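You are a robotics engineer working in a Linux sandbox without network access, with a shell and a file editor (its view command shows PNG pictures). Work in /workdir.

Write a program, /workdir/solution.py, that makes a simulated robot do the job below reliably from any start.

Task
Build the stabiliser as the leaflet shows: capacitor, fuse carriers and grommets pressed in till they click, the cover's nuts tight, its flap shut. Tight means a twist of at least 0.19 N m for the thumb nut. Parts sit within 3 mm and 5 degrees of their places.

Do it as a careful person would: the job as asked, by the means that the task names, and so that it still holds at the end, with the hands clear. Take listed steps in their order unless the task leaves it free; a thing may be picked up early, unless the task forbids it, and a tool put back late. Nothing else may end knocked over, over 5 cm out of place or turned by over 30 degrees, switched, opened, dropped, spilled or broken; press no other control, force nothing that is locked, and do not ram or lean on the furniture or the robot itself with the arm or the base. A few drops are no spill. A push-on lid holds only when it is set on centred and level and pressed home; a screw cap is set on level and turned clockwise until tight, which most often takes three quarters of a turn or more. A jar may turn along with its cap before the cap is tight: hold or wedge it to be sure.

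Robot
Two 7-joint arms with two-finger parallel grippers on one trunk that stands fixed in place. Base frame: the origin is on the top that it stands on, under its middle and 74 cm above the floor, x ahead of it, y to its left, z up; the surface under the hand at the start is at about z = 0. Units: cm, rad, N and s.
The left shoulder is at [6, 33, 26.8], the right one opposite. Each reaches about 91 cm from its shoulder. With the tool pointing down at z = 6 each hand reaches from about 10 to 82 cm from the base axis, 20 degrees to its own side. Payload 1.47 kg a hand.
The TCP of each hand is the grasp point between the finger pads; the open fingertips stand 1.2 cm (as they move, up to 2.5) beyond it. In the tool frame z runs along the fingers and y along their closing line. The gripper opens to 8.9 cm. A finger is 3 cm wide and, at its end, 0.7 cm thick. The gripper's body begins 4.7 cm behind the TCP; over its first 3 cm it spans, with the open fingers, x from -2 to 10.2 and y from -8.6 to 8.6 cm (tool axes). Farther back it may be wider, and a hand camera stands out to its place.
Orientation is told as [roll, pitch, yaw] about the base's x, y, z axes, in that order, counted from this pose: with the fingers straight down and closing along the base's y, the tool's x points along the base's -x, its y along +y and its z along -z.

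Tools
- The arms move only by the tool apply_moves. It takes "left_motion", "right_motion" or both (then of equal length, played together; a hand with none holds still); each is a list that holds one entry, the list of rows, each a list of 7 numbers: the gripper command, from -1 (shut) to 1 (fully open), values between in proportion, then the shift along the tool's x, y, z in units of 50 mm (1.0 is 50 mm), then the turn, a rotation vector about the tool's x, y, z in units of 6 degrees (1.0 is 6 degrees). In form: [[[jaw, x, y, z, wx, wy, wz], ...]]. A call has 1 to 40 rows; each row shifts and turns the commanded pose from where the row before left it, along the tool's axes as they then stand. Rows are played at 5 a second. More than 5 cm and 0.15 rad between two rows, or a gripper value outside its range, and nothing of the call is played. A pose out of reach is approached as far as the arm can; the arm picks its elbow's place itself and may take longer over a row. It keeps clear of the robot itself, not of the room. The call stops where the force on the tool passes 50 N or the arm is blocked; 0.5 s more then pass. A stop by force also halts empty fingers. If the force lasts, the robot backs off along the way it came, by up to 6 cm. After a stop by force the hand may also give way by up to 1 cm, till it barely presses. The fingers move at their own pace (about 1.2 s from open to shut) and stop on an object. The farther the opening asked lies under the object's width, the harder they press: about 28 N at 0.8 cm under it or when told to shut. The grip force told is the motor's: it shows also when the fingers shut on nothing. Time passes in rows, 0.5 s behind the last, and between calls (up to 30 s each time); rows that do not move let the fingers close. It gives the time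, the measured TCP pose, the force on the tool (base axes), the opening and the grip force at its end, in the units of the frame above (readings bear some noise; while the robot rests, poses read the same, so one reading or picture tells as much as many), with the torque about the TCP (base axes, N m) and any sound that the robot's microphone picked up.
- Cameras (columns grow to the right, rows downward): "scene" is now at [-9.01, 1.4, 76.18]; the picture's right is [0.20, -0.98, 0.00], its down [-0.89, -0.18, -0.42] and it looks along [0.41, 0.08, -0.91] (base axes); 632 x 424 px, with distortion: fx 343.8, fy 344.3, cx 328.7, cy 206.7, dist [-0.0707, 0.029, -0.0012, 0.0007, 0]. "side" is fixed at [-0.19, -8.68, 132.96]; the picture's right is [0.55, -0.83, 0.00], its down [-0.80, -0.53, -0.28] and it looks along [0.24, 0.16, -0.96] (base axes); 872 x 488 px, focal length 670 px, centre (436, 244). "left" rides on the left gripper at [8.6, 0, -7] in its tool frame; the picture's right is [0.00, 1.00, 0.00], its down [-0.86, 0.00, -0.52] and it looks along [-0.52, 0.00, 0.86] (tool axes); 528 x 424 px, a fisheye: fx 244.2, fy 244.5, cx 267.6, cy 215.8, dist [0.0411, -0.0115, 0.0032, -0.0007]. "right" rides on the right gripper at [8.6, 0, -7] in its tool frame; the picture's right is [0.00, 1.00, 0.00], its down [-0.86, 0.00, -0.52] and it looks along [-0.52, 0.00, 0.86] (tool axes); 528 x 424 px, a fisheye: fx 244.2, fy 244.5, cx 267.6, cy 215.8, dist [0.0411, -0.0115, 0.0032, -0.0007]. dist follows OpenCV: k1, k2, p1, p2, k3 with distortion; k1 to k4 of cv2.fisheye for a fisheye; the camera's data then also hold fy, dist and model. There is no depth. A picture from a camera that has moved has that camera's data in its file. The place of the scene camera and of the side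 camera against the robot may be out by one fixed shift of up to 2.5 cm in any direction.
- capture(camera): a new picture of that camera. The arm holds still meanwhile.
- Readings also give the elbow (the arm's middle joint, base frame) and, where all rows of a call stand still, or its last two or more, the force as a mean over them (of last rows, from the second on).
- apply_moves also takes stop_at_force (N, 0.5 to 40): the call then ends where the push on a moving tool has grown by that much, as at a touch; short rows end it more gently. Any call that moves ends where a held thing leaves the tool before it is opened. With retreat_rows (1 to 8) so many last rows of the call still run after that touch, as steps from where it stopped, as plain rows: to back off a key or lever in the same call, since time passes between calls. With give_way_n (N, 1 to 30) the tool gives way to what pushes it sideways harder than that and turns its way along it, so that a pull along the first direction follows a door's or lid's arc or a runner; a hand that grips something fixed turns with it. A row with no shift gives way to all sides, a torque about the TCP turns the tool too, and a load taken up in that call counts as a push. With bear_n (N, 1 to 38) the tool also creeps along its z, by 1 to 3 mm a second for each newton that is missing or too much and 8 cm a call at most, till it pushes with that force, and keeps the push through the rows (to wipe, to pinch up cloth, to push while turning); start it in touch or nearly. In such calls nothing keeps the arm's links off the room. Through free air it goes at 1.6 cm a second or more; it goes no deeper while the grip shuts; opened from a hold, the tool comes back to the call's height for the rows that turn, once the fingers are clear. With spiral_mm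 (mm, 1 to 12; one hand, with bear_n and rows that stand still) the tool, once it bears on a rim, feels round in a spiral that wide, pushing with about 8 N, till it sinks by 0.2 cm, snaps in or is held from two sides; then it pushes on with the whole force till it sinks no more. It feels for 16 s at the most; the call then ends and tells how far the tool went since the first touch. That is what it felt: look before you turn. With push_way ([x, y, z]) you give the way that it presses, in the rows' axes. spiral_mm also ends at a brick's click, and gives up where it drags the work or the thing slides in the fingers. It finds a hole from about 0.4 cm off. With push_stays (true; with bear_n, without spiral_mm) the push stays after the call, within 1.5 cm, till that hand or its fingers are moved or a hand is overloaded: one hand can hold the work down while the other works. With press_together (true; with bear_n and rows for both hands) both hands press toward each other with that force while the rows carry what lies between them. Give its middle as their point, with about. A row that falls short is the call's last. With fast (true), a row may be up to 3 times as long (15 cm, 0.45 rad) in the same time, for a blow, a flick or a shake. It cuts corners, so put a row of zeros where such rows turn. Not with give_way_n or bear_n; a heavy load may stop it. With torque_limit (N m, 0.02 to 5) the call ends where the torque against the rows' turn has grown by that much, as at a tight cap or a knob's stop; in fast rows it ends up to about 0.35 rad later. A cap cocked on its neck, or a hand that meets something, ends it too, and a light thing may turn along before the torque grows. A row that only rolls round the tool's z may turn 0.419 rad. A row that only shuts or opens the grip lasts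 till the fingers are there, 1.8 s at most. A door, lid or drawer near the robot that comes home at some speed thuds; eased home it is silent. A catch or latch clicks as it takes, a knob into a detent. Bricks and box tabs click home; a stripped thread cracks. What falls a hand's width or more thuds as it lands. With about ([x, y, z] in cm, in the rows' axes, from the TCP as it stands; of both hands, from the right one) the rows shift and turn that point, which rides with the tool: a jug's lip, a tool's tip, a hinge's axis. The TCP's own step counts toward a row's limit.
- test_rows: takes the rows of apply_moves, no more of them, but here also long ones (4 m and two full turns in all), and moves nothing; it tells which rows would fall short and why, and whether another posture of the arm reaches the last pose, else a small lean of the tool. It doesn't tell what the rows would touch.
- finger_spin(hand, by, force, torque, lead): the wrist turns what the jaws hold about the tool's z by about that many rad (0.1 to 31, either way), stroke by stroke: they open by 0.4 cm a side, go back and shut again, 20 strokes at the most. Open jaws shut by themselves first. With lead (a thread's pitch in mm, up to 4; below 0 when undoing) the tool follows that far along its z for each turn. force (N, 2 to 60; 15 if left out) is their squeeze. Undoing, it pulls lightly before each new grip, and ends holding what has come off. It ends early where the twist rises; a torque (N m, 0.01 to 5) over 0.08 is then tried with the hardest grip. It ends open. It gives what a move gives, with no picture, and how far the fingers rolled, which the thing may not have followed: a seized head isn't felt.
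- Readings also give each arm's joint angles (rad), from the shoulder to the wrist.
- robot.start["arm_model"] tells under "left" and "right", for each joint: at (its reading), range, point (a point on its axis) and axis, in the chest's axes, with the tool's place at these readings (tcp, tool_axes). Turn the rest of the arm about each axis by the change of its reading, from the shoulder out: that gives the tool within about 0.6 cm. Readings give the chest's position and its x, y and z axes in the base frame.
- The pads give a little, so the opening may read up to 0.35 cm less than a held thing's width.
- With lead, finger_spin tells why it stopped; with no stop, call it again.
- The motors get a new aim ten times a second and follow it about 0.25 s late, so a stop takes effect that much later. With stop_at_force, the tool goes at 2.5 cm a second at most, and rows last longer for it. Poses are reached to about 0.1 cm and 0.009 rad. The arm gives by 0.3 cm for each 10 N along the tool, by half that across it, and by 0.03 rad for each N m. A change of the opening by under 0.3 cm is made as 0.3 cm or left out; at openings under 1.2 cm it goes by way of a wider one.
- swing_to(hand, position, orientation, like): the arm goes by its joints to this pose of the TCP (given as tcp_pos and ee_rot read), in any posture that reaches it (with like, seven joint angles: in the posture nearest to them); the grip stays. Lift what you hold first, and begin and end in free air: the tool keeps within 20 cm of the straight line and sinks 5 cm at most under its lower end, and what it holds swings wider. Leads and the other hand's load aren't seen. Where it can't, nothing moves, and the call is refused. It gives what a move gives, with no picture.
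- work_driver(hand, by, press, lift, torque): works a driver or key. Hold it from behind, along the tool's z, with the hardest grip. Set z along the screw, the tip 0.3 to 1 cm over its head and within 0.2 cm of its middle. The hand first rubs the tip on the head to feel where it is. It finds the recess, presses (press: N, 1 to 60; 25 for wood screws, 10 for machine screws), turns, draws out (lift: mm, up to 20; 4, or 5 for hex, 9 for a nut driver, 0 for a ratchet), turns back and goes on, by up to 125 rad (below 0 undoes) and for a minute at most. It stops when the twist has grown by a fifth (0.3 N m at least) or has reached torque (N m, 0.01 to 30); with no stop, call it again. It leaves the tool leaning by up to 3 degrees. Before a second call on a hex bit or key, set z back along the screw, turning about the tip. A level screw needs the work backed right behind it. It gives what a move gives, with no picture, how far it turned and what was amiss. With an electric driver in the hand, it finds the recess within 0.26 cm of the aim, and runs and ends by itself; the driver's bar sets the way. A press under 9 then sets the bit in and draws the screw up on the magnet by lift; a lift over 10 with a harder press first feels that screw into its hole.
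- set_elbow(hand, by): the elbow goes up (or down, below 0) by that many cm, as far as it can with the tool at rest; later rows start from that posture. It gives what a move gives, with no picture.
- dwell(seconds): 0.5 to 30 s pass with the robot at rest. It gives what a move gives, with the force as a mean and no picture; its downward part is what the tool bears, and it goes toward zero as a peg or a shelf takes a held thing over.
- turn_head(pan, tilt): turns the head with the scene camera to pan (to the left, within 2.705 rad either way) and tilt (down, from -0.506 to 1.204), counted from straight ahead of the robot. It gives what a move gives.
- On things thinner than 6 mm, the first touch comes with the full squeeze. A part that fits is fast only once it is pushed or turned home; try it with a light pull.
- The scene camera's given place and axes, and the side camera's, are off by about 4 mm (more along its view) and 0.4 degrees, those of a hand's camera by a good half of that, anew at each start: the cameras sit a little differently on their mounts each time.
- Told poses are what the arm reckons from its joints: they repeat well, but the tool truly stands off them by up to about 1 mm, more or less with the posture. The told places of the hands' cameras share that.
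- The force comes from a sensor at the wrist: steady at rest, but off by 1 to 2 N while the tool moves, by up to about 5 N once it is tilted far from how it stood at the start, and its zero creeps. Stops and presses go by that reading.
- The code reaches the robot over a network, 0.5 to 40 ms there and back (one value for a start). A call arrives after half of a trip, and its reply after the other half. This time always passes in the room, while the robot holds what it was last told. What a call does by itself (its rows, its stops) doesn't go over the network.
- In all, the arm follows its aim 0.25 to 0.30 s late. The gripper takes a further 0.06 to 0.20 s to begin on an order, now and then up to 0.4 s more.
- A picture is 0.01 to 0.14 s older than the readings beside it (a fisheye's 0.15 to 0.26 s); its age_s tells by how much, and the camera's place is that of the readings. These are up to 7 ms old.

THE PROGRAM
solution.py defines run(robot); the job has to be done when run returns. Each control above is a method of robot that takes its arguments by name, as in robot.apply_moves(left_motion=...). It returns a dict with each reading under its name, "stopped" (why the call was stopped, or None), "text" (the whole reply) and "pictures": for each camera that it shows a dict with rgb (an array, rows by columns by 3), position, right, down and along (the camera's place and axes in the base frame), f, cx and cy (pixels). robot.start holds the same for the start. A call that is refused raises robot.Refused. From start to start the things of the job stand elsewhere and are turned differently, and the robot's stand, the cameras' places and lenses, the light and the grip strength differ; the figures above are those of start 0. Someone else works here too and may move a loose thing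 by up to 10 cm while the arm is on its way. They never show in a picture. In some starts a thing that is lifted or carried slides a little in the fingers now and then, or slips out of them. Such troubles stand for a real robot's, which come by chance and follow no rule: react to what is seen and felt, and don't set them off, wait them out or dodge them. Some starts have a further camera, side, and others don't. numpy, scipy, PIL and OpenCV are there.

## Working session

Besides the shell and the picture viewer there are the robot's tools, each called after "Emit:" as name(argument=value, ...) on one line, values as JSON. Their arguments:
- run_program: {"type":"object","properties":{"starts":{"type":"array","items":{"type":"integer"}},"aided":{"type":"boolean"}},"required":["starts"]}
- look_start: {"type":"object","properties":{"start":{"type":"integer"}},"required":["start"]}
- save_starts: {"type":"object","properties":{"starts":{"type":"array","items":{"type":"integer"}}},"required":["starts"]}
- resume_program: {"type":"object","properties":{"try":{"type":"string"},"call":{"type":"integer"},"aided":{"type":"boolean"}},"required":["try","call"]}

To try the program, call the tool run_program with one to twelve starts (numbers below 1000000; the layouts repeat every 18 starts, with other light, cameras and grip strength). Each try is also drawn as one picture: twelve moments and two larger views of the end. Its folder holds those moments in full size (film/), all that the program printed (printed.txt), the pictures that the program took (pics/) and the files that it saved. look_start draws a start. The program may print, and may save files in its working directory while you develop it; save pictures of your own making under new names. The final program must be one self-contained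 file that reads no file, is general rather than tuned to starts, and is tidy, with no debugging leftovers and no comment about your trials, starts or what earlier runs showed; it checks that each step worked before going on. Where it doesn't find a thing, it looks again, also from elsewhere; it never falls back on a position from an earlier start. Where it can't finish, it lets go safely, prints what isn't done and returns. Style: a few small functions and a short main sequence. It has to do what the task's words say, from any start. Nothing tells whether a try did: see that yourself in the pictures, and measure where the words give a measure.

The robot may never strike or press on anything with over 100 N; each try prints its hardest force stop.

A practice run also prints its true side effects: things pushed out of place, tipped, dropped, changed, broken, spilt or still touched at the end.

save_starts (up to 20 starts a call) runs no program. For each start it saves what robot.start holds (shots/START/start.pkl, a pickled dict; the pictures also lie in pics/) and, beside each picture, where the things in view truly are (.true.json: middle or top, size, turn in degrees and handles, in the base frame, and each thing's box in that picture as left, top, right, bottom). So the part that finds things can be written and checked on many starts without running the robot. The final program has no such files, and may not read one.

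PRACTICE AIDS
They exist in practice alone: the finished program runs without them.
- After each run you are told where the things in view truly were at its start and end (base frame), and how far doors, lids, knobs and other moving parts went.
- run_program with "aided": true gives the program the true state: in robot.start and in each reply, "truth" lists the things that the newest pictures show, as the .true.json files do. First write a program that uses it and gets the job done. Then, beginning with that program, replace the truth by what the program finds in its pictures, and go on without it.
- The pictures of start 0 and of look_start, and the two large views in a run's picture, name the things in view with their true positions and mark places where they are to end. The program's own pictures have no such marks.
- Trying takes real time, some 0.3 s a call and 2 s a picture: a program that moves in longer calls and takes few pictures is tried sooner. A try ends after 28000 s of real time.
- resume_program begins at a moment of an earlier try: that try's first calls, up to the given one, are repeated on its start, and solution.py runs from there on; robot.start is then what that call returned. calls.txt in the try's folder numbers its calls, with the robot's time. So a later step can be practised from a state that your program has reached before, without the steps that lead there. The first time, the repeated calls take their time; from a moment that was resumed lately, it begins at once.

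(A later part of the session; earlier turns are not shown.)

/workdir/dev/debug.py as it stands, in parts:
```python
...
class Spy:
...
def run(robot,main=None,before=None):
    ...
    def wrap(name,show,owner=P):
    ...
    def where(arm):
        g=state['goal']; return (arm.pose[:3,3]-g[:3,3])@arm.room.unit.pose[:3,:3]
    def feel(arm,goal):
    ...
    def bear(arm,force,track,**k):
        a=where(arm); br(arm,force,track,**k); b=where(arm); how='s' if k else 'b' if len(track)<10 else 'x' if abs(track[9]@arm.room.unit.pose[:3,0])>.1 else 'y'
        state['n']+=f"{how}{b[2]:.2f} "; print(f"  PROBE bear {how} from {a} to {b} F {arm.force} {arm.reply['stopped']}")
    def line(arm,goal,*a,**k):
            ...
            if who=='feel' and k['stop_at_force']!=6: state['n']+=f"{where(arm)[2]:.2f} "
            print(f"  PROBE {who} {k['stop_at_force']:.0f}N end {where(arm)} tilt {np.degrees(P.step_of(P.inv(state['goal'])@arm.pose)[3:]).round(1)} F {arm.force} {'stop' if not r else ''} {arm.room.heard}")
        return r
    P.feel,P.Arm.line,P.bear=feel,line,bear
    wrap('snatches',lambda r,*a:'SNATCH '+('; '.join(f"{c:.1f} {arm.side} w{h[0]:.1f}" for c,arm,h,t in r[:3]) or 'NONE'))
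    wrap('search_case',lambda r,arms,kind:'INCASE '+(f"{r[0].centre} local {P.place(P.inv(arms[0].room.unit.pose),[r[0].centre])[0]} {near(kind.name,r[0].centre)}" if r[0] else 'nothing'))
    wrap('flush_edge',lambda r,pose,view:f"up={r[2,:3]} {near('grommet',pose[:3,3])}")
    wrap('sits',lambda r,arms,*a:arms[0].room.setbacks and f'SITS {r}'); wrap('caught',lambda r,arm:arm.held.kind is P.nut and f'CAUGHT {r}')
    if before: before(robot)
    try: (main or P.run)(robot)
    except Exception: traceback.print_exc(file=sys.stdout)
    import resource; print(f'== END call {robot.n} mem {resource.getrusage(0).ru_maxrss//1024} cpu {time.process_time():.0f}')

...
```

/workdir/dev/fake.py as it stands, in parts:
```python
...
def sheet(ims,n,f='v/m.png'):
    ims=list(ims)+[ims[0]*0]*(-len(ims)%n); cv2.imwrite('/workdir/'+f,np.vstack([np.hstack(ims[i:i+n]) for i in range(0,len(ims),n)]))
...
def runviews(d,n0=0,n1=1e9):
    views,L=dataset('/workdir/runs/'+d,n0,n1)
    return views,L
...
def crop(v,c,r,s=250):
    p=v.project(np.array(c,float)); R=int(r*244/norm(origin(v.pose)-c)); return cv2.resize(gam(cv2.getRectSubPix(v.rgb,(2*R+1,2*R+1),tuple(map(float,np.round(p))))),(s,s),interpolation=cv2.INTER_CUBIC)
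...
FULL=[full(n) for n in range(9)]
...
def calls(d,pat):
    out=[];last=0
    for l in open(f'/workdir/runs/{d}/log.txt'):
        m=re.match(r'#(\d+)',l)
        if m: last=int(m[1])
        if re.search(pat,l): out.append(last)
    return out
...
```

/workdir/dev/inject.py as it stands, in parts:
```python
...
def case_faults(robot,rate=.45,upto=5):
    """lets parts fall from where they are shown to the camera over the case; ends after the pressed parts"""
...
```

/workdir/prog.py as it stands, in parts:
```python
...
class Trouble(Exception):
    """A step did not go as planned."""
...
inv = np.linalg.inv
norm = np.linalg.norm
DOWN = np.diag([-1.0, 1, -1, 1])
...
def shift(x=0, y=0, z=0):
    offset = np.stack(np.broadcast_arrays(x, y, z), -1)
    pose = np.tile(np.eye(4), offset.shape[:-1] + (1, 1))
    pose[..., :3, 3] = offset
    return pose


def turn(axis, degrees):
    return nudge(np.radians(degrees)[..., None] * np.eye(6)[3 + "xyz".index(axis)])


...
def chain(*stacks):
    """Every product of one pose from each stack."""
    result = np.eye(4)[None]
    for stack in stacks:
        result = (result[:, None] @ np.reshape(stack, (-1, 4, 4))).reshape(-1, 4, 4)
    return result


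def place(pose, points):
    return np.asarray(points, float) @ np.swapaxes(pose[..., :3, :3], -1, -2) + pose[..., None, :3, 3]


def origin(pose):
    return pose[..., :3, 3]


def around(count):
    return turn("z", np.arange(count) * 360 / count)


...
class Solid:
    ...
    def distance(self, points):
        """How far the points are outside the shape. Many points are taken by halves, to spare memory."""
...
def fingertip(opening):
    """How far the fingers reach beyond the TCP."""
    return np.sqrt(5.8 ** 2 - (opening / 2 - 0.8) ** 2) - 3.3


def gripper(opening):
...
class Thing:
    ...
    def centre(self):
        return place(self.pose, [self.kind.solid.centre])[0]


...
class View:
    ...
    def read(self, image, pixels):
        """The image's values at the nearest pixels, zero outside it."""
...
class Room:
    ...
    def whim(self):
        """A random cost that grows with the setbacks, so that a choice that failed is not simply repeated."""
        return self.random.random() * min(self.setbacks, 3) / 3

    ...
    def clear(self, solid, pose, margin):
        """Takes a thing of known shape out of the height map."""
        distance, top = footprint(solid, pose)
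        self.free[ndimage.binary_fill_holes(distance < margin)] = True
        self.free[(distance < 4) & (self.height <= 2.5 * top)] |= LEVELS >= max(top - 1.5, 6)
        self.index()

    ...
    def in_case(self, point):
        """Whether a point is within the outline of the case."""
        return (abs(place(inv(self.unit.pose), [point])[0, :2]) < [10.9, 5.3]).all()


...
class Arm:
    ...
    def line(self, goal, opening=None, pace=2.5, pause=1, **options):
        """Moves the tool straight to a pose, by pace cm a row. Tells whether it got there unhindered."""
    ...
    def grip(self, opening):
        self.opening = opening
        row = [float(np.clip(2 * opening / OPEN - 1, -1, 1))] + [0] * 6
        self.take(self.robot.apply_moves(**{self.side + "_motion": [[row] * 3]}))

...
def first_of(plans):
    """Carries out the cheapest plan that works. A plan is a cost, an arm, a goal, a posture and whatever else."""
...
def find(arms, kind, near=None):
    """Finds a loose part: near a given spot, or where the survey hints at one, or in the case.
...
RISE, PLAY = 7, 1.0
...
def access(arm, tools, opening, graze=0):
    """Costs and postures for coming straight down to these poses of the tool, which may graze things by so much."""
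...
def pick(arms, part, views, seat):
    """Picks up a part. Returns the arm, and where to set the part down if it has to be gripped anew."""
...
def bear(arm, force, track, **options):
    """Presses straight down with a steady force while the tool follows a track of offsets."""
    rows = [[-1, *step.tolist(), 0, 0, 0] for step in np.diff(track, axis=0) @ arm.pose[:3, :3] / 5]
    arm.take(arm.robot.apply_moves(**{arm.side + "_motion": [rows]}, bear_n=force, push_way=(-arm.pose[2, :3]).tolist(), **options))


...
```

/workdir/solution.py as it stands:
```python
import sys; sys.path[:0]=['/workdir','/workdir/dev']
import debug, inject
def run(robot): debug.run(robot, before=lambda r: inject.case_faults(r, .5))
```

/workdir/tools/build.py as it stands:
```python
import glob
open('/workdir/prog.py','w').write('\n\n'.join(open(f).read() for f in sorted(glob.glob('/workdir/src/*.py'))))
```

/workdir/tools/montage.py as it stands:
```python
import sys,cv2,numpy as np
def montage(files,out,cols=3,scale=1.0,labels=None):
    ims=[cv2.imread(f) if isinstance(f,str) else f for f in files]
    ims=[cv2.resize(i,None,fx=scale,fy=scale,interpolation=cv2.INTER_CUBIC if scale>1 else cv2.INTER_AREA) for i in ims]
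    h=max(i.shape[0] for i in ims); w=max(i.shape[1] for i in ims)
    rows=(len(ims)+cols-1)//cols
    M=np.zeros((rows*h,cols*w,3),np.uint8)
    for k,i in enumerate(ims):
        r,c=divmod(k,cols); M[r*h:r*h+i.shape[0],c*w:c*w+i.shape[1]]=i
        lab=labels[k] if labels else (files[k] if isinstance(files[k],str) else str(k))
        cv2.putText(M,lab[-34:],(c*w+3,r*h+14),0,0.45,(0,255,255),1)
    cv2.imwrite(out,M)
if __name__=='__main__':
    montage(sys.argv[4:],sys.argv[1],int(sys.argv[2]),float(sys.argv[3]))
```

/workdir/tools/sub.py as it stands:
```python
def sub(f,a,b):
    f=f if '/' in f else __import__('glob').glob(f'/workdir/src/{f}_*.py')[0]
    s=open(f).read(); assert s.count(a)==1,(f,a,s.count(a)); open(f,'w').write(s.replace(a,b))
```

```bash
cd /workdir; cat > /tmp/t3.py <<'E'
from fake import *
ims=[]
for s in (4017,4018,4020,4021,4022,4023):
    d=f'039_start{s}'
    ns=calls(d,'INCASE'); n=ns[-1] 
    views,L=runviews(d,n-40,n)
    vs=[v for v in views if v.caller=='look'][-1:]
    for v in vs: ims.append(crop(v,place(v.unit,[[2,0,3]])[0],11,400))
sheet(ims,3)
E
tools/py /tmp/t3.py; grep -h "apply" -A1 runs/039_start4020/log.txt | sed -n 1,40p | cut -c1-150 | grep -B3 -A8 "'stop_at_force': 25" | head -30
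```

```text
#63 apply l t=114.1 p=[12.88, -11.88, 14.21] F=[1.0, -0.1, 0.6] w=1.55    
#64 apply l t=117.6 p=[12.93, -11.84, 7.24] F=[0.5, -0.1, 0.4] w=1.55  {'stop_at_force': 8}  
#65 apply l t=119.0 p=[12.91, -11.86, 7.24] F=[0.3, -0.8, 0.8] w=0.29    
#66 apply l t=121.2 p=[14.15, -11.19, 7.23] F=[-5.6, 2.6, 2.1] w=0.32  {'stop_at_force': 25}  
#67 apply l t=123.6 p=[16.45, -10.82, 7.26] F=[-4.0, 2.3, -3.0] w=0.32  {'stop_at_force': 25}  
#68 apply l t=125.7 p=[18.37, -10.63, 7.38] F=[-1.4, 3.2, -5.7] w=0.29  {'stop_at_force': 25}  
#69 apply l t=127.9 p=[20.1, -10.56, 7.45] F=[1.2, 2.0, -9.1] w=0.32  {'stop_at_force': 25}  
#70 apply l t=130.0 p=[21.89, -10.64, 7.42] F=[1.4, 2.2, -8.8] w=0.32  {'stop_at_force': 25}  
#71 apply l t=132.2 p=[23.72, -10.55, 7.42] F=[2.6, 1.0, -9.0] w=0.32  {'stop_at_force': 25}  
#72 apply l t=134.3 p=[25.51, -10.77, 7.45] F=[2.3, 2.4, -8.8] w=0.32  {'stop_at_force': 25}  
#73 apply l t=136.5 p=[27.37, -11.2, 7.41] F=[2.9, 2.1, -7.8] w=0.32  {'stop_at_force': 25}  
#74 apply l t=138.9 p=[27.39, -11.16, 7.29] F=[0.9, 0.1, 0.6] w=1.3    
#75 apply l t=140.8 p=[27.41, -11.27, 16.68] F=[1.2, 0.0, 0.6] w=1.3    
#76 swing l t=144.1 p=[25.48, 5.63, 24.23] F=[0.5, 0.2, 0.0] w=1.3 dq=0.05 q=[ 1.04 -0.28  0.12  2.29 -0.29  1.38  2.29]   
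--
#115 apply l t=206.7 p=[37.41, -17.68, 12.26] F=[-0.1, 0.1, 0.1] w=3.82    
#116 dwell r t=207.7 p=[26.05, -41.31, 50.02] F=[0.1, 0.4, 0.0] w=8.89  {'seconds': 0.5}  
--
#118 apply l t=209.5 p=[37.38, -17.67, 10.26] F=[-0.2, 0.0, -0.1] w=3.82    
```

View /workdir/v/m.png

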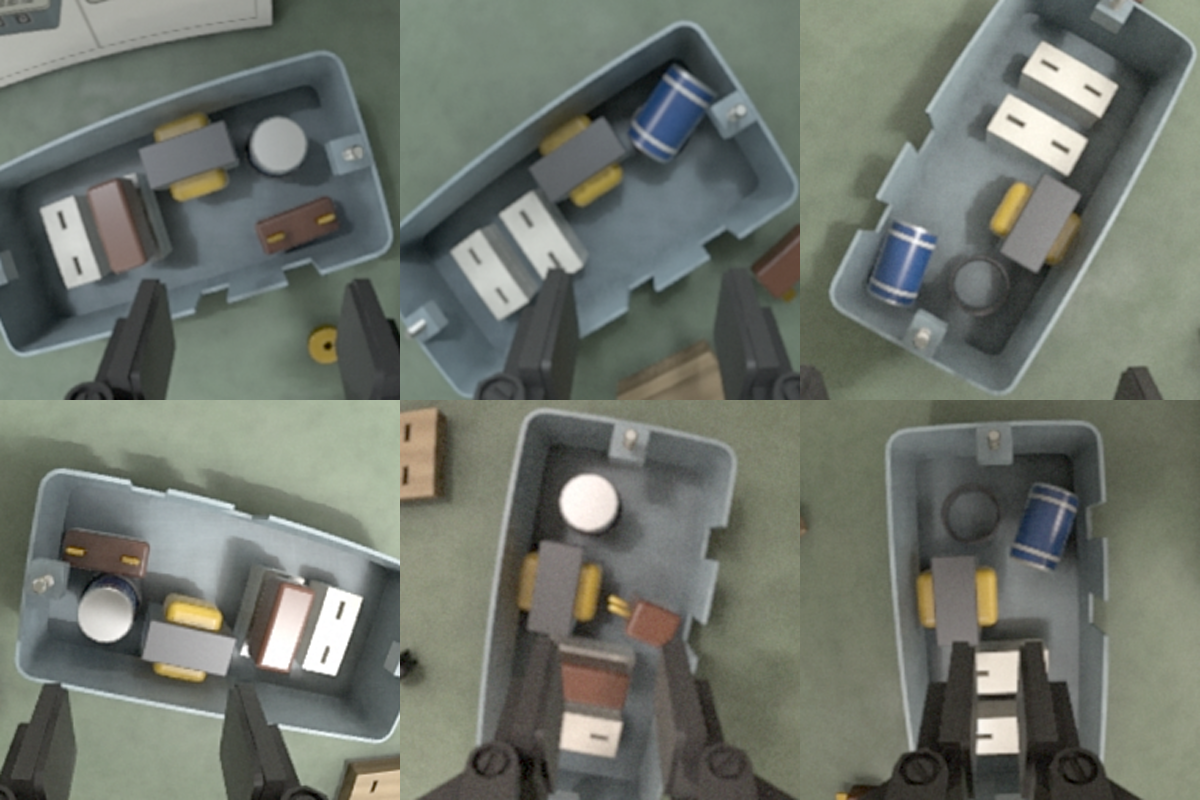

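```bash
cd /workdir; n=$(grep -n "no grip suits" runs/039_start4024/log.txt | head -1 | cut -d: -f1); sed -n "$((n-330)),$((n+140))p" runs/039_start4024/log.txt | grep -E "refine|choose|SNATCH|TROUBLE|flush|MOVE" | cut -c1-210 | head -60; echo; n=$(grep -n "no grip suits" runs/039_start4017/log.txt | head -1 | cut -d: -f1); sed -n "$((n-130)),$((n))p" runs/039_start4017/log.txt | grep -E "refine|choose|SNATCH|TROUBLE|flush|MOVE" | cut -c1-210 | head -30
```

```text
  refine [0.1s] case c=[24.92 -7.72  4.1 ] yaw=98.2 up=[0. 0. 1.] share=0.83 moved=[0.1 0.  0. ] [0.  0.  0.1] truth [24.7, -7.8, 4.1] yaw 98.0 tilt 0
  refine [0.1s] case c=[ 0.64 31.27  4.1 ] yaw=-167.9 up=[ 0. -0.  1.] share=0.09 moved=[-0.02  0.    0.  ] [-0.   0.  -2.5] truth [24.7, -7.8, 4.1] yaw 98.0 tilt 0
  refine [0.1s] case c=[ 9.92 -0.46  4.1 ] yaw=175.0 up=[0. 0. 1.] share=0.13 moved=[-0.01 -0.13  0.  ] [-0.   0.   1.2] truth [24.7, -7.8, 4.1] yaw 98.0 tilt 0
  refine [0.1s] case c=[24.92 -7.72  4.1 ] yaw=98.2 up=[0. 0. 1.] share=0.83 moved=[-0.08 -0.02  0.  ] [ 0.   0.  -0.1] truth [24.7, -7.8, 4.1] yaw 98.0 tilt 0
  refine [0.1s] case c=[24.99 -7.68  4.1 ] yaw=98.2 up=[0. 0. 1.] share=0.87 moved=[0.06 0.05 0.  ] [ 0.  -0.   0.1] truth [24.7, -7.8, 4.1] yaw 98.0 tilt 0
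  refine [0.1s] case c=[24.99 -7.66  4.1 ] yaw=98.3 up=[0. 0. 1.] share=0.87 moved=[ 0.    0.02 -0.  ] [ 0. -0.  0.] truth [24.7, -7.8, 4.1] yaw 98.0 tilt 0
  refine [0.0s] grommet c=[50.31  2.47  0.63] yaw=38.2 up=[ 0.  1. -0.] share=0.62 moved=[-0.04 -0.    0.  ] [ 0.  -0.  -3.1] truth [50.3, 2.4, 0.7] yaw 128.0 tilt 90
  choose [2.9s] NONE
  TROUBLE NoWay no arm can get there < ['first_of', 'approach', 'pick']
  snatches [5.9s] SNATCH inf left w3.2; inf right w3.2; inf left w3.0
  TROUBLE NoWay no arm can get there < ['first_of', 'approach', 'pick']
  refine [0.1s] case c=[24.94 -7.71  4.1 ] yaw=98.2 up=[0. 0. 1.] share=0.78 moved=[0.03 0.05 0.  ] [0.  0.  0.4] truth [24.7, -7.8, 4.1] yaw 98.0 tilt 0
  refine [0.1s] case c=[ 1.85 30.62  4.1 ] yaw=-148.3 up=[ 0. -0.  1.] share=0.08 moved=[-0.14  0.1   0.  ] [0.  0.  0.9] truth [24.7, -7.8, 4.1] yaw 98.0 tilt 0
  refine [0.1s] case c=[24.94 -7.71  4.1 ] yaw=98.2 up=[0. 0. 1.] share=0.78 moved=[-0.05 -0.05  0.  ] [ 0.  0. -0.] truth [24.7, -7.8, 4.1] yaw 98.0 tilt 0
  refine [0.1s] case c=[24.96 -7.67  4.1 ] yaw=98.3 up=[0. 0. 1.] share=0.85 moved=[0.02 0.04 0.  ] [0.  0.  0.1] truth [24.7, -7.8, 4.1] yaw 98.0 tilt 0
  refine [0.0s] grommet c=[50.25  2.44  0.63] yaw=37.7 up=[ 0.  1. -0.] share=0.66 moved=[-0.05 -0.05  0.  ] [0.  0.  2.2] truth [50.3, 2.4, 0.7] yaw 128.0 tilt 90
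  TROUBLE NoWay no arm can get there < ['first_of', 'approach', 'pick']
  snatches [6.9s] SNATCH 8.0 left w2.6; 9.1 right w2.6; inf left w3.2
  refine [0.0s] grommet c=[ 40.93 -20.14   0.63] yaw=-5.2 up=[0. 1. 0.] share=0.79 moved=[ 0.    0.02 -0.  ] [-0.  -0.  -2.7] truth [41.0, -20.1, 0.7] yaw 85.0 tilt 90
  TROUBLE NoWay no arm can get there < ['first_of', 'approach', 'pick']
  snatches [20.3s] SNATCH 4.1 left w2.6; 4.2 left w2.6; 4.3 left w2.7
  refine [0.0s] grommet c=[ 40.93 -20.03   0.63] yaw=-3.8 up=[0. 1. 0.] share=0.80 moved=[-0.01 -0.01 -0.  ] [-0.  -0.  -0.8] truth [41.0, -20.0, 0.7] yaw 87.0 tilt 90
  TROUBLE NoWay no arm can get there < ['first_of', 'approach', 'pick']
  snatches [20.4s] SNATCH 4.1 left w2.5; 4.1 left w2.5; 4.2 left w2.5
  refine [0.0s] grommet c=[ 40.53 -20.11   0.63] yaw=-162.6 up=[-0.  1. -0.] share=0.89 moved=[ 0.04 -0.01 -0.  ] [-0.  -0.  -2.6] truth [40.6, -20.1, 0.7] yaw -72.0 tilt 90
  TROUBLE NoWay no arm can get there < ['first_of', 'approach', 'pick']
  snatches [20.9s] SNATCH 4.0 left w2.5; 4.2 left w2.5; 4.3 left w2.8
  refine [0.0s] grommet c=[ 40.91 -20.1    0.63] yaw=15.1 up=[-0.  1.  0.] share=0.86 moved=[-0.02  0.04  0.  ] [-0.   0.   1.6] truth [41.0, -20.1, 0.7] yaw 106.0 tilt 90
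  TROUBLE NoWay no arm can get there < ['first_of', 'approach', 'pick']
  snatches [20.7s] SNATCH 3.9 left w2.4; 4.1 left w2.4; 4.1 left w2.4
  refine [0.0s] grommet c=[ 41.02 -20.01   0.63] yaw=-165.4 up=[-0.  1. -0.] share=0.87 moved=[0.03 0.02 0.  ] [-0.  -0.  -5.4] truth [41.1, -20.0, 0.7] yaw 105.0 tilt 90
  TROUBLE NoWay no arm can get there < ['first_of', 'approach', 'pick']
  snatches [20.3s] SNATCH 4.0 left w2.4; 4.1 left w2.4; 4.3 left w2.4
  refine [0.0s] grommet c=[ 40.77 -19.72   0.63] yaw=-60.1 up=[-0.  1.  0.] share=0.84 moved=[-0.02 -0.02 -0.  ] [ 0.   0.  -0.1] truth [40.8, -19.7, 0.7] yaw 120.0 tilt 90
  TROUBLE NoWay no arm can get there < ['first_of', 'approach', 'pick']
  snatches [19.1s] SNATCH 4.0 left w2.4; 4.1 left w2.4; 4.3 left w2.4
  TROUBLE Trouble no grip suits the grommet < ['fetch', 'press_in', 'attempt']
  refine [0.1s] case c=[24.95 -7.75  4.1 ] yaw=98.2 up=[0. 0. 1.] share=0.80 moved=[0.12 0.1  0.  ] [0.  0.  0.2] truth [24.7, -7.8, 4.1] yaw 98.0 tilt 0
  refine [0.1s] case c=[ 2.39 30.25  4.1 ] yaw=-140.3 up=[-0.  0.  1.] share=0.09 moved=[-0.09  0.03  0.  ] [-0.  -0.   0.6] truth [24.7, -7.8, 4.1] yaw 98.0 tilt 0
  refine [0.1s] case c=[ 15.52 -22.99   4.1 ] yaw=43.2 up=[-0.  0.  1.] share=0.12 moved=[-0.17  0.01  0.  ] [-0.  0. -1.] truth [24.7, -7.8, 4.1] yaw 98.0 tilt 0
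  refine [0.1s] case c=[24.95 -7.75  4.1 ] yaw=98.2 up=[0. 0. 1.] share=0.80 moved=[-0.01 -0.07  0.  ] [ 0.   0.  -0.1] truth [24.7, -7.8, 4.1] yaw 98.0 tilt 0
  refine [0.1s] case c=[25.   -7.68  4.1 ] yaw=98.3 up=[0. 0. 1.] share=0.83 moved=[ 0.05  0.07 -0.  ] [0.  0.  0.1] truth [24.7, -7.8, 4.1] yaw 98.0 tilt 0
  refine [0.1s] case c=[24.96 -7.68  4.1 ] yaw=98.3 up=[0. 0. 1.] share=0.85 moved=[-0.04  0.    0.  ] [0.  0.  0.1] truth [24.7, -7.8, 4.1] yaw 98.0 tilt 0
  refine [0.0s] grommet c=[ 41.16 -20.02   0.63] yaw=120.1 up=[0. 1. 0.] share=0.72 moved=[0.01 0.   0.  ] [ 0.  -0.   1.9] truth [41.1, -20.1, 0.7] yaw 30.0 tilt 90
  choose [3.7s] NONE
  TROUBLE NoWay no arm can get there < ['first_of', 'approach', 'pick']
  snatches [19.3s] SNATCH 4.1 left w2.4; 4.1 right w2.4; 4.2 right w2.4
  refine [0.0s] grommet c=[28.9  15.88  0.63] yaw=165.1 up=[ 0.  1. -0.] share=0.80 moved=[ 0.05 -0.    0.  ] [-0.   0.   0.7] truth [29.0, 15.8, 0.7] yaw 75.0 tilt 90
  choose [3.5s] 7.5 left w2.4 lean45 cam-0.7 [29. 16.  0.]
  refine [0.0s] grommet c=[28.89 15.86  0.63] yaw=164.8 up=[ 0.  1. -0.] share=0.87 moved=[-0.01 -0.02 -0.  ] [-0.   0.  -0.2] truth [29.0, 15.8, 0.7] yaw 75.0 tilt 90
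  refine [0.0s] grommet c=[29.01 15.93  1.2 ] yaw=90.6 up=[-0.  0.  1.] share=0.62 moved=[ 0.01  0.08 -0.  ] [-0.   0.  -0.5] truth [29.1, 15.9, 1.2] yaw 91.0 tilt 90
  flush_edge [0.0s] up=[-1.  0. -0.] truth [29.1, 15.9, 1.2] yaw 91.0 tilt 90
  choose [3.4s] NONE
  TROUBLE NoWay no arm can get there < ['first_of', 'approach', 'pick']
  snatches [17.2s] SNATCH 2.3 right w1.3; 2.6 right w1.7; 2.7 right w1.8

  refine [0.0s] fuse carrier c=[20.94  3.96  0.97] yaw=-3.3 up=[-1. -0.  0.] share=0.74 moved=[-0.02 -0.05 -0.  ] [-0.  -0.   0.9] truth [21.0, 4.0, 1.0] yaw -120.0 tilt 90
  TROUBLE NoWay no arm can get there < ['first_of', 'approach', 'pick']
  snatches [22.0s] SNATCH 4.5 right w3.5; 4.6 right w3.5; 5.0 left w3.5
  refine [0.0s] fuse carrier c=[20.97  3.92  0.97] yaw=150.3 up=[-1.  0. -0.] share=0.59 moved=[ 0.01  0.01 -0.  ] [ 0.   0.  -0.5] truth [21.0, 3.9, 1.0] yaw -120.0 tilt 90
  TROUBLE NoWay no arm can get there < ['first_of', 'approach', 'pick']
  snatches [20.8s] SNATCH 4.6 right w3.5; 4.8 right w3.5; 4.9 left w3.5
  refine [0.0s] fuse carrier c=[17.12 15.8   0.97] yaw=-114.4 up=[-1. -0. -0.] share=0.68 moved=[0.04 0.05 0.  ] [-0.   0.  -0.6] truth [17.1, 15.8, 1.0] yaw -135.0 tilt 90
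  TROUBLE NoWay no arm can get there < ['first_of', 'approach', 'pick']
  snatches [19.2s] SNATCH 5.4 right w3.5; 5.4 left w3.5; 6.0 right w4.3
  refine [0.0s] fuse carrier c=[21.02  3.95  0.97] yaw=25.2 up=[-1. -0. -0.] share=0.79 moved=[ 0.03 -0.05 -0.  ] [ 0.  -0.   0.2] truth [21.0, 4.0, 1.0] yaw -45.0 tilt 90
  TROUBLE NoWay no arm can get there < ['first_of', 'approach', 'pick']
  snatches [21.2s] SNATCH 4.4 right w3.5; 5.1 left w3.5; 5.1 right w4.3
  refine [0.0s] fuse carrier c=[20.98  4.03  0.97] yaw=82.3 up=[-1.  0. -0.] share=0.72 moved=[ 0.01  0.04 -0.  ] [ 0.  -0.  -0.3] truth [21.0, 4.0, 1.0] yaw 90.0 tilt 90
  TROUBLE NoWay no arm can get there < ['first_of', 'approach', 'pick']
  snatches [17.3s] SNATCH 4.6 right w3.5; 4.6 right w3.5; 5.1 left w3.5
  TROUBLE Trouble no grip suits the fuse carrier < ['fetch', 'press_in', 'attempt']
```

```bash
cd /workdir; PYTHONPATH=tools python - <<'E'
from sub import sub
sub('h','''def pick(arms, part, views, seat):
    """Picks up a part. Returns the arm, and where to set the part down if it has to be gripped anew."""
    room, kind = arms[0].room, part.kind
    exact = kind is cover or not (room.in_case(part.centre) or room.setbacks == 4)
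    try:''','''def pick(arms, part, views, seat, exact):
    """Picks up a part, in one of its own holds if it can. Returns the arm, and where to set the part down if it has to be gripped anew."""
    room, kind = arms[0].room, part.kind
    try:''')
sub('h','''def fetch(arms, kind, seat):
    """Gets a part of this kind into one of the hands, held so that it can go into its seat. Returns that arm."""
    spot = None
    for _ in range(7):
        arm, target = pick(arms, *find(arms, kind, spot), arms[0].room.unit.pose @ seat)
        if target is None:
''','''def rake(arms, part):
    """Presses the fingertips on a part that lies in the case, and drags it to where the floor of the case is clear."""
    room, plans, balls = arms[0].room, [], part.kind.solid.balls()
    top = (place(part.pose, balls[:, :3])[:, 2] + balls[:, 3]).max()
    tools = chain(shift(*part.centre[:2], top + fingertip(0)), shift([0, -0.5, 0.5, 0, 0], [0, 0, 0, -0.5, 0.5]), around(12), DOWN)
    for arm in arms:
        cost, joints = access(arm, tools, 0, 0.2)
        plans += zip(cost + norm(tools[:, :2, 3] - part.centre[:2], axis=1), [arm] * len(tools), shift(z=RISE) @ tools, joints, tools)
    _, arm, _, _, tool = first_of(plans)
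    arm.grip(0)
    arm.line(shift(z=-1.5) @ tool, pace=0.3, stop_at_force=3)
    way = origin(room.unit.pose @ shift(3.3 + room.whim(), -2.3)) - part.centre
    bear(arm, 5, np.outer(np.linspace(0, 1, 25), way * [1, 1, 0]))
    arm.line(shift(z=RISE + 2) @ arm.pose)


def fetch(arms, kind, seat):
    """Gets a part of this kind into one of the hands, held so that it can go into its seat. Returns that arm.

    A part that has caused several setbacks is first moved elsewhere."""
    room, spot = arms[0].room, None
    for _ in range(7):
        part, views = find(arms, kind, spot)
        inside = room.in_case(part.centre)
        if inside and kind not in (cover, nut) and room.setbacks % 3 == 2:
            rake(arms, part)
            raise Trouble(f"the {kind.name} is wedged in the case")
        exact = kind is cover or not (inside or room.setbacks == 4 and spot is None)
        arm, target = pick(arms, part, views, room.unit.pose @ seat, exact)
        if target is None:
''')
E
python tools/build.py
cat > /tmp/t6.py <<'E'
from fake import *
import time
def best(kind,pose,unit):
    part=Thing(kind,pose); balls=kind.solid.balls(); points=place(pose,balls[:,:3])-part.centre
    depth,least=(balls[:,3]-points[:,2]).max(),-0.7 if kind is carrier else .15
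    leans=np.array([0,-20,20,-33,33]); slant=np.sin(np.radians(leans))
    tips=chain(shift(z=np.linspace(0.35-depth,depth-0.7,3)),shift([0,-0.6,0.6,-1.1,1.1]),shift(-0.8*slant,0,1.5*abs(slant))@turn("y",leans))
    out=-9
    for heading in around(24)[:12]:
        width=2*(abs(points@heading[:3,1])+balls[:,3]).max()
        if width<6.9:
            tools=chain(shift(*part.centre)@heading,tips,DOWN@shift(z=-fingertip(width))); inside=place(inv(tools),[part.centre])[:,0]
            bites=np.array([1.5-abs(inside[:,0]),fingertip(width)-inside[:,2]]); tools=tools[(bites>least).all(0)]
            b=gripper(width+PLAY).balls(); b=b[b[:,2]>-7]
            if len(tools):
                c=place(tools,b[:,:3]); g=(unit.solid.distance(c.reshape(-1,3)).reshape(c.shape[:2])-b[:,3]).min(1); out=max(out,g.max())
    return out
for name,kind,rest,u in (('cap',capacitor,1,0),('car side',carrier,1,2),('car up',carrier,2,2),('car end',carrier,3,2)):
    for x in (2.5,3.5,4.5):
        t=time.time(); print(name,x,np.array([best(kind,shift(x,-2.3,.8)@turn('z',a)@kind.rests[rest],FULL[u]) for a in (0,45,90,135)]),flush=True)
E
timeout 280 tools/py /tmp/t6.py
```

```text
cap 2.5 [-0.34 -0.16  0.28 -0.39]
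cap 3.5 [0.41 0.16 0.78 0.16]
cap 4.5 [0.37 0.14 0.52 0.14]
car side 2.5 [ 0.14 -0.32 -0.25 -0.24]
car side 3.5 [0.43 0.21 0.4  0.21]
car side 4.5 [0.51 0.15 0.37 0.15]
car up 2.5 [ 0.63  0.08 -0.17  0.2 ]
car up 3.5 [0.9  0.73 0.52 0.73]
car up 4.5 [0.71 0.64 0.4  0.64]
car end 2.5 [0.91 0.39 0.18 0.38]
car end 3.5 [0.9  0.9  0.86 0.9 ]
car end 4.5 [0.84 0.83 0.79 0.83]
```

```bash
cd /workdir; PYTHONPATH=tools python - <<'E'
from sub import sub
sub('h','shift(3.3 + room.whim(), -2.3)','shift(3.5 + room.whim(), -2.3)')
E
python tools/build.py
cat > tools/case_solution.py <<'E'
import sys,os; sys.path[:0]=['/workdir','/workdir/dev']
import debug, inject
start=int(os.getcwd().split('start')[-1])
def run(robot): debug.run(robot, before=lambda r: inject.case_faults(r, .5 if start<4025 else 1, {4018:1,4020:1,4023:1}.get(start,3 if start<4025 else 2)))
E
cp tools/case_solution.py solution.py
python - <<'E'
s=open('/workdir/dev/debug.py').read()
s=s.replace("    if before: before(robot)","    wrap('rake',lambda r,*a:'RAKED')\n    if before: before(robot)")
s=s.replace("g=state['goal']; return","g=state.get('goal',np.eye(4)); return").replace("state['n']+=f\"{how}{b[2]:.2f} \"","state['n']=state.get('n','')+f\"{how}{b[2]:.2f} \"")
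open('/workdir/dev/debug.py','w').write(s)
E
grep -n "state.get" dev/debug.py | cut -c1-120
```

```text
81:        g=state.get('goal',np.eye(4)); return (arm.pose[:3,3]-g[:3,3])@arm.room.unit.pose[:3,:3]
86:        state['n']=state.get('n','')+f"{how}{b[2]:.2f} "; print(f"  PROBE bear {how} from {a} to {b} F {arm.force} {a
```

Emit:
run_program(starts=[4017,4018,4020,4021,4022,4023,4025,4026,4027], aided=true)

```text
start 4017: the program ran to its end; ended at 2430 s after 1289 calls; force stops 1, the hardest at 59 N; side effects: none; picture: runs/040_start4017/film.png
truly, at the start (base frame, cm): stabiliser case middle [20.9, 13.0, 4.1], turned -89.0 degrees; painted cover middle [27.8, -34.6, 2.1], turned 144.0 degrees; capacitor middle [32.8, 8.0, 2.3], turned -139.0 degrees; fuse carrier middle [8.6, 21.7, 1.0], turned 160.0 degrees; fuse carrier middle [8.6, 8.8, 1.0], turned -47.0 degrees; cable grommet middle [34.7, 41.5, 1.2], turned 119.0 degrees; cable grommet middle [30.7, 18.1, 1.2], turned 54.0 degrees; thumb nut middle [30.1, -8.6, 0.7], turned -153.0 degrees; thumb nut middle [36.1, -17.1, 0.7], turned 41.0 degrees; leaflet middle [53.4, 16.9, 13.3], turned -89.0 degrees; punch holder middle [35.1, 55.0, 2.8], turned -90.0 degrees; stripper plate middle [25.6, 50.0, 0.5], turned -90.0 degrees; die plate middle [16.6, 50.0, 0.7], turned -90.0 degrees; leaflet middle [52.5, 70.0, 13.3], turned -90.0 degrees; fuse flap middle [34.2, -34.3, 4.4], turned to 114.1 degrees (shut 0.0, open 110.0)
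truly, at the end (base frame, cm): stabiliser case middle [28.8, -31.8, 6.5], turned 78.0 degrees; painted cover middle [28.9, -38.3, 2.1], turned 145.0 degrees; capacitor middle [28.7, -25.3, 3.7], turned -66.0 degrees; fuse carrier middle [24.7, -33.6, 5.7], turned -13.0 degrees; fuse carrier middle [28.4, -33.7, 7.1], turned 78.0 degrees; cable grommet middle [34.7, 41.5, 1.2], turned 119.0 degrees; cable grommet middle [31.2, 18.3, 1.2], turned 57.0 degrees; thumb nut middle [30.1, -8.6, 0.7], turned -153.0 degrees; thumb nut middle [36.4, -17.6, 0.7], turned -1.0 degrees
truly, parts that move: fuse flap turns from 0 (shut) to 110 (open) degrees: 114.1 at the start, 114.1 to 115 on the way, 115 at the end

start 4018: the program ran to its end; ended at 1307 s after 695 calls; force stops 0; side effects: none; picture: runs/040_start4018/film.png
truly, at the start (base frame, cm): stabiliser case middle [32.3, 5.6, 4.1], turned 3.0 degrees; painted cover middle [45.4, -29.9, 2.1], turned 52.0 degrees; capacitor middle [27.9, 33.4, 2.3], turned -177.0 degrees; fuse carrier middle [42.4, -4.1, 1.0], turned -78.0 degrees; fuse carrier middle [34.3, 31.8, 1.0], turned 0.0 degrees; cable grommet middle [44.7, 34.9, 1.2], turned -104.0 degrees; cable grommet middle [20.9, 27.7, 1.2], turned 51.0 degrees; thumb nut middle [37.4, -13.9, 0.7], turned 108.0 degrees; thumb nut middle [43.8, -15.3, 0.7], turned 62.0 degrees; punch holder middle [45.1, 55.0, 2.8], turned -90.0 degrees; stripper plate middle [35.6, 50.0, 0.5], turned -90.0 degrees; leaflet middle [64.4, 18.9, 13.3], turned -91.0 degrees; die plate middle [26.6, 50.0, 0.7], turned -90.0 degrees; leaflet middle [62.5, 70.0, 13.3], turned -90.0 degrees; fuse flap middle [45.5, -36.3, 4.4], turned to 114.1 degrees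 (shut 0.0, open 110.0)
truly, at the end (base frame, cm): stabiliser case middle [24.6, 9.6, 4.1], turned 95.0 degrees; painted cover middle [45.4, -29.9, 2.1], turned 52.0 degrees; capacitor middle [23.4, 16.7, 3.6], turned -100.0 degrees; fuse carrier middle [42.4, -4.1, 1.0], turned -78.0 degrees; fuse carrier middle [34.3, 31.8, 1.0], turned 0.0 degrees; cable grommet middle [44.7, 34.9, 1.2], turned -104.0 degrees; cable grommet middle [20.9, 27.7, 1.2], turned 51.0 degrees; thumb nut middle [37.4, -13.9, 0.7], turned 108.0 degrees; thumb nut middle [43.8, -15.3, 0.7], turned 62.0 degrees
truly, parts that move: fuse flap turns from 0 (shut) to 110 (open) degrees: 114.1 at the start, 114.1 to 114.1 on the way, 114.1 at the end

start 4020: the program ran to its end; ended at 413 s after 218 calls; force stops 0; side effects: none; picture: runs/040_start4020/film.png
truly, at the start (base frame, cm): stabiliser case middle [16.6, -16.2, 4.1], turned 10.0 degrees; painted cover middle [18.0, -49.0, 2.4], turned -114.0 degrees; capacitor middle [37.4, -17.7, 2.3], turned -82.0 degrees; fuse carrier middle [15.3, -2.4, 1.0], turned -120.0 degrees; fuse carrier middle [28.3, 8.7, 1.0], turned 122.0 degrees; cable grommet middle [25.6, 5.7, 1.2], turned 6.0 degrees; cable grommet middle [48.7, -5.8, 1.2], turned 10.0 degrees; thumb nut middle [26.4, -60.3, 0.7], turned 99.0 degrees; thumb nut middle [57.4, -46.1, 0.7], turned -76.0 degrees; leaflet middle [63.4, -15.2, 13.3], turned -96.0 degrees; fuse flap middle [16.3, -42.8, 4.6], turned to 112.8 degrees (shut 0.0, open 110.0); punch holder middle [45.1, 25.0, 2.8], turned -90.0 degrees; stripper plate middle [35.6, 20.0, 0.5], turned -90.0 degrees; die plate middle [26.6, 20.0, 0.7], turned -90.0 degrees
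truly, at the end (base frame, cm): stabiliser case middle [24.7, -16.0, 4.1], turned -59.0 degrees; painted cover middle [18.0, -49.0, 2.4], turned -114.0 degrees; capacitor middle [29.3, -21.2, 3.1], turned -163.0 degrees; fuse carrier middle [15.3, -2.4, 1.0], turned -120.0 degrees; fuse carrier middle [28.3, 8.7, 1.0], turned 122.0 degrees; cable grommet middle [25.6, 5.7, 1.2], turned 6.0 degrees; cable grommet middle [48.7, -5.8, 1.2], turned 10.0 degrees; thumb nut middle [26.4, -60.3, 0.7], turned 99.0 degrees; thumb nut middle [57.4, -46.1, 0.7], turned -76.0 degrees
truly, parts that move: fuse flap turns from 0 (shut) to 110 (open) degrees: 112.8 at the start, 112.8 to 112.8 on the way, 112.8 at the end

start 4021: the program ran to its end; ended at 635 s after 343 calls; force stops 0; side effects: none; picture: runs/040_start4021/film.png
truly, at the start (base frame, cm): stabiliser case middle [31.2, 0.4, 4.1], turned -102.0 degrees; painted cover middle [47.3, -33.6, 2.1], turned 92.0 degrees; capacitor middle [16.4, 11.5, 2.3], turned -85.0 degrees; fuse carrier middle [24.7, 29.6, 1.0], turned -75.0 degrees; fuse carrier middle [28.0, 14.5, 1.0], turned -129.0 degrees; cable grommet middle [34.8, 27.1, 1.2], turned -28.0 degrees; cable grommet middle [17.0, 21.5, 1.2], turned -102.0 degrees; thumb nut middle [44.3, -9.8, 0.7], turned 75.0 degrees; thumb nut middle [47.2, -15.3, 0.7], turned 37.0 degrees; leaflet middle [63.2, 7.4, 13.3], turned -86.0 degrees; fuse flap middle [51.5, -38.4, 4.4], turned to 114.1 degrees (shut 0.0, open 110.0); stripper plate middle [35.6, 45.0, 0.5], turned -90.0 degrees; die plate middle [26.6, 45.0, 0.7], turned -90.0 degrees; punch holder middle [45.1, 50.0, 2.8], turned -90.0 degrees
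truly, at the end (base frame, cm): stabiliser case middle [31.3, 0.5, 4.1], turned -102.0 degrees; painted cover middle [47.3, -33.6, 2.1], turned 92.0 degrees; capacitor middle [31.3, -6.5, 3.1], turned -177.0 degrees; fuse carrier middle [31.8, 2.5, 4.1], turned -102.0 degrees; fuse carrier middle [32.6, 6.4, 4.1], turned -102.0 degrees; cable grommet middle [34.8, 27.1, 1.2], turned -28.0 degrees; cable grommet middle [17.0, 21.5, 1.2], turned -102.0 degrees; thumb nut middle [44.3, -9.8, 0.7], turned 75.0 degrees; thumb nut middle [47.2, -15.3, 0.7], turned 37.0 degrees
truly, parts that move: fuse flap turns from 0 (shut) to 110 (open) degrees: 114.1 at the start, 114.1 to 114.1 on the way, 114.1 at the end

start 4022: the program ran to its end; ended at 1334 s after 719 calls; force stops 0; side effects: none; picture: runs/040_start4022/film.png
truly, at the start (base frame, cm): stabiliser case middle [24.3, 1.1, 4.1], turned -10.0 degrees; painted cover middle [54.9, -40.2, 2.1], turned 47.0 degrees; capacitor middle [13.5, -11.7, 2.3], turned -85.0 degrees; fuse carrier middle [36.3, 14.0, 1.0], turned 9.0 degrees; fuse carrier middle [34.7, -13.2, 1.0], turned 13.0 degrees; cable grommet middle [29.0, 14.9, 1.2], turned 129.0 degrees; cable grommet middle [43.0, 30.3, 1.2], turned -134.0 degrees; thumb nut middle [43.4, -15.1, 0.7], turned 150.0 degrees; thumb nut middle [58.0, -33.2, 0.7], turned -171.0 degrees; leaflet middle [60.5, 10.9, 13.3], turned -92.0 degrees; fuse flap middle [54.4, -46.6, 4.4], turned to 114.1 degrees (shut 0.0, open 110.0)
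truly, at the end (base frame, cm): stabiliser case middle [32.3, 1.1, 4.1], turned -10.0 degrees; painted cover middle [54.9, -40.2, 2.1], turned 47.0 degrees; capacitor middle [39.2, 1.3, 3.1], turned -63.0 degrees; fuse carrier middle [26.3, 2.3, 4.1], turned 170.0 degrees; fuse carrier middle [30.2, 1.6, 4.1], turned 170.0 degrees; cable grommet middle [29.0, 14.9, 1.2], turned 129.0 degrees; cable grommet middle [43.0, 30.3, 1.2], turned -134.0 degrees; thumb nut middle [43.4, -15.1, 0.7], turned 150.0 degrees; thumb nut middle [58.0, -33.2, 0.7], turned -171.0 degrees
truly, parts that move: fuse flap turns from 0 (shut) to 110 (open) degrees: 114.1 at the start, 114.1 to 114.1 on the way, 114.1 at the end

start 4023: the program ran to its end; ended at 303 s after 174 calls; force stops 0; side effects: none; picture: runs/040_start4023/film.png
truly, at the start (base frame, cm): stabiliser case middle [24.0, -0.1, 4.1], turned -118.0 degrees; painted cover middle [46.9, -41.6, 2.1], turned -85.0 degrees; capacitor middle [21.1, 17.0, 2.3], turned -44.0 degrees; fuse carrier middle [34.8, 8.5, 1.8], turned 18.0 degrees; fuse carrier middle [36.8, 3.4, 1.0], turned -170.0 degrees; cable grommet middle [25.1, 24.0, 1.2], turned 86.0 degrees; cable grommet middle [46.7, -1.3, 1.2], turned 34.0 degrees; thumb nut middle [44.5, -40.2, 0.7], turned 142.0 degrees; thumb nut middle [39.5, -12.5, 0.7], turned -146.0 degrees; fuse flap middle [42.5, -36.9, 4.4], turned to 115.0 degrees (shut 0.0, open 110.0); leaflet middle [67.1, 4.8, 13.3], turned -93.0 degrees; stripper plate middle [35.6, 40.0, 0.5], turned -90.0 degrees; die plate middle [26.6, 40.0, 0.7], turned -90.0 degrees; punch holder middle [45.1, 45.0, 2.8], turned -90.0 degrees
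truly, at the end (base frame, cm): stabiliser case middle [24.0, -0.1, 4.1], turned -118.0 degrees; painted cover middle [46.9, -41.6, 2.1], turned -85.0 degrees; capacitor middle [22.1, -6.8, 3.1], turned -119.0 degrees; fuse carrier middle [34.8, 8.5, 1.8], turned 18.0 degrees; fuse carrier middle [36.8, 3.4, 1.0], turned -170.0 degrees; cable grommet middle [25.1, 24.0, 1.2], turned 86.0 degrees; cable grommet middle [46.7, -1.3, 1.2], turned 34.0 degrees; thumb nut middle [44.5, -40.2, 0.7], turned 142.0 degrees; thumb nut middle [39.5, -12.5, 0.7], turned -146.0 degrees
truly, parts that move: fuse flap turns from 0 (shut) to 110 (open) degrees: 115 at the start, 115 to 115 on the way, 115 at the end

start 4025: the program ran to its end; ended at 1435 s after 766 calls; force stops 0; side effects: none; picture: runs/040_start4025/film.png
truly, at the start (base frame, cm): stabiliser case middle [31.9, 8.6, 4.1], turned 81.0 degrees; painted cover middle [35.9, -38.8, 3.1], turned 47.0 degrees; capacitor middle [19.8, 14.5, 2.3], turned 110.0 degrees; fuse carrier middle [21.1, -8.0, 1.0], turned -175.0 degrees; fuse carrier middle [30.7, -8.5, 1.0], turned -2.0 degrees; cable grommet middle [16.1, 4.3, 1.2], turned 103.0 degrees; cable grommet middle [17.9, -0.1, 1.2], turned 138.0 degrees; thumb nut middle [44.0, -10.8, 0.7], turned 22.0 degrees; thumb nut middle [43.2, -19.7, 0.7], turned -7.0 degrees; leaflet middle [59.2, 3.8, 13.3], turned -88.0 degrees; stripper plate middle [35.6, 40.0, 0.5], turned -90.0 degrees; punch holder middle [45.1, 45.0, 2.8], turned -90.0 degrees; die plate middle [26.6, 40.0, 0.7], turned -90.0 degrees; fuse flap middle [35.3, -45.4, 4.8], turned to 115.0 degrees (shut 0.0, open 110.0)
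truly, at the end (base frame, cm): stabiliser case middle [28.2, 12.6, 4.1], turned 126.0 degrees; painted cover middle [35.9, -38.8, 3.1], turned 47.0 degrees; capacitor middle [40.9, -4.1, 1.4], turned 75.0 degrees; fuse carrier middle [21.1, -8.0, 1.0], turned -175.0 degrees; fuse carrier middle [30.7, -8.5, 1.0], turned -2.0 degrees; cable grommet middle [16.1, 4.3, 1.2], turned 103.0 degrees; cable grommet middle [17.9, -0.1, 1.2], turned 138.0 degrees; thumb nut middle [44.0, -10.8, 0.7], turned 22.0 degrees; thumb nut middle [43.2, -19.7, 0.7], turned -7.0 degrees
truly, parts that move: fuse flap turns from 0 (shut) to 110 (open) degrees: 115 at the start, 115 to 115 on the way, 115 at the end

start 4026: the program ran to its end; ended at 1162 s after 727 calls; force stops 0; side effects: none; picture: runs/040_start4026/film.png
truly, at the start (base frame, cm): stabiliser case middle [32.5, 6.6, 4.1], turned -97.0 degrees; painted cover middle [31.1, -32.5, 3.3], turned 102.0 degrees; capacitor middle [42.2, 1.5, 2.3], turned -19.0 degrees; fuse carrier middle [40.5, 24.6, 1.0], turned -108.0 degrees; fuse carrier middle [51.3, 22.3, 1.0], turned -16.0 degrees; cable grommet middle [32.6, -8.4, 1.2], turned -80.0 degrees; cable grommet middle [18.9, 14.4, 1.2], turned 131.0 degrees; thumb nut middle [47.8, 5.0, 0.7], turned 32.0 degrees; thumb nut middle [41.2, -13.0, 0.7], turned 99.0 degrees; punch holder middle [45.1, 45.0, 2.8], turned -90.0 degrees; stripper plate middle [35.6, 40.0, 0.5], turned -90.0 degrees; fuse flap middle [36.0, -36.1, 6.1], turned to 109.9 degrees (shut 0.0, open 110.0); die plate middle [26.6, 40.0, 0.7], turned -90.0 degrees; leaflet middle [66.8, 6.2, 13.3], turned -86.0 degrees
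truly, at the end (base frame, cm): stabiliser case middle [24.7, 2.6, 4.1], turned -120.0 degrees; painted cover middle [31.1, -32.5, 3.3], turned 102.0 degrees; capacitor middle [19.0, -4.5, 2.9], turned -90.0 degrees; fuse carrier middle [40.5, 24.6, 1.0], turned -108.0 degrees; fuse carrier middle [51.3, 22.3, 1.0], turned -16.0 degrees; cable grommet middle [32.6, -8.4, 1.2], turned -80.0 degrees; cable grommet middle [18.9, 14.4, 1.2], turned 131.0 degrees; thumb nut middle [47.8, 5.0, 0.7], turned 32.0 degrees; thumb nut middle [41.2, -13.0, 0.7], turned 99.0 degrees; fuse flap middle [36.0, -36.1, 6.1], turned to 109.9 degrees (shut 0.0, open 110.0)
truly, parts that move: fuse flap turns from 0 (shut) to 110 (open) degrees: 109.9 at the start, 109.9 to 109.9 on the way, 109.9 at the end

start 4027: the program ran to its end; ended at 729 s after 393 calls; force stops 0; side effects: none; picture: runs/040_start4027/film.png
truly, at the start (base frame, cm): stabiliser case middle [19.2, 6.7, 4.1], turned 103.0 degrees; painted cover middle [26.4, -24.0, 3.2], turned 1.0 degrees; capacitor middle [28.4, 29.9, 2.3], turned 170.0 degrees; fuse carrier middle [34.9, -11.2, 1.0], turned -160.0 degrees; fuse carrier middle [38.3, -3.2, 1.0], turned 19.0 degrees; cable grommet middle [23.8, 29.2, 1.2], turned 14.0 degrees; cable grommet middle [30.3, 37.8, 1.2], turned 75.0 degrees; thumb nut middle [36.9, 7.8, 0.7], turned -29.0 degrees; thumb nut middle [43.2, -42.5, 0.7], turned 124.0 degrees; leaflet middle [58.7, 4.4, 13.3], turned -93.0 degrees; punch holder middle [40.1, 50.0, 2.8], turned -90.0 degrees; stripper plate middle [30.6, 45.0, 0.5], turned -90.0 degrees; die plate middle [21.6, 45.0, 0.7], turned -90.0 degrees; fuse flap middle [21.6, -27.9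, 5.8], turned to 110.7 degrees (shut 0.0, open 110.0)
truly, at the end (base frame, cm): stabiliser case middle [23.2, 10.8, 4.1], turned 104.0 degrees; painted cover middle [26.4, -24.0, 3.2], turned 1.0 degrees; capacitor middle [20.2, 17.0, 3.1], turned -140.0 degrees; fuse carrier middle [23.7, 8.7, 4.1], turned -76.0 degrees; fuse carrier middle [22.3, 1.9, 3.1], turned 19.0 degrees; cable grommet middle [23.8, 29.2, 1.2], turned 14.0 degrees; cable grommet middle [30.3, 37.8, 1.2], turned 75.0 degrees; thumb nut middle [36.9, 7.8, 0.7], turned -29.0 degrees; thumb nut middle [43.2, -42.5, 0.7], turned 124.0 degrees; fuse flap middle [21.6, -27.9, 5.8], turned to 110.7 degrees (shut 0.0, open 110.0)
truly, parts that move: fuse flap turns from 0 (shut) to 110 (open) degrees: 110.7 at the start, 110.7 to 110.7 on the way, 110.7 at the end
```

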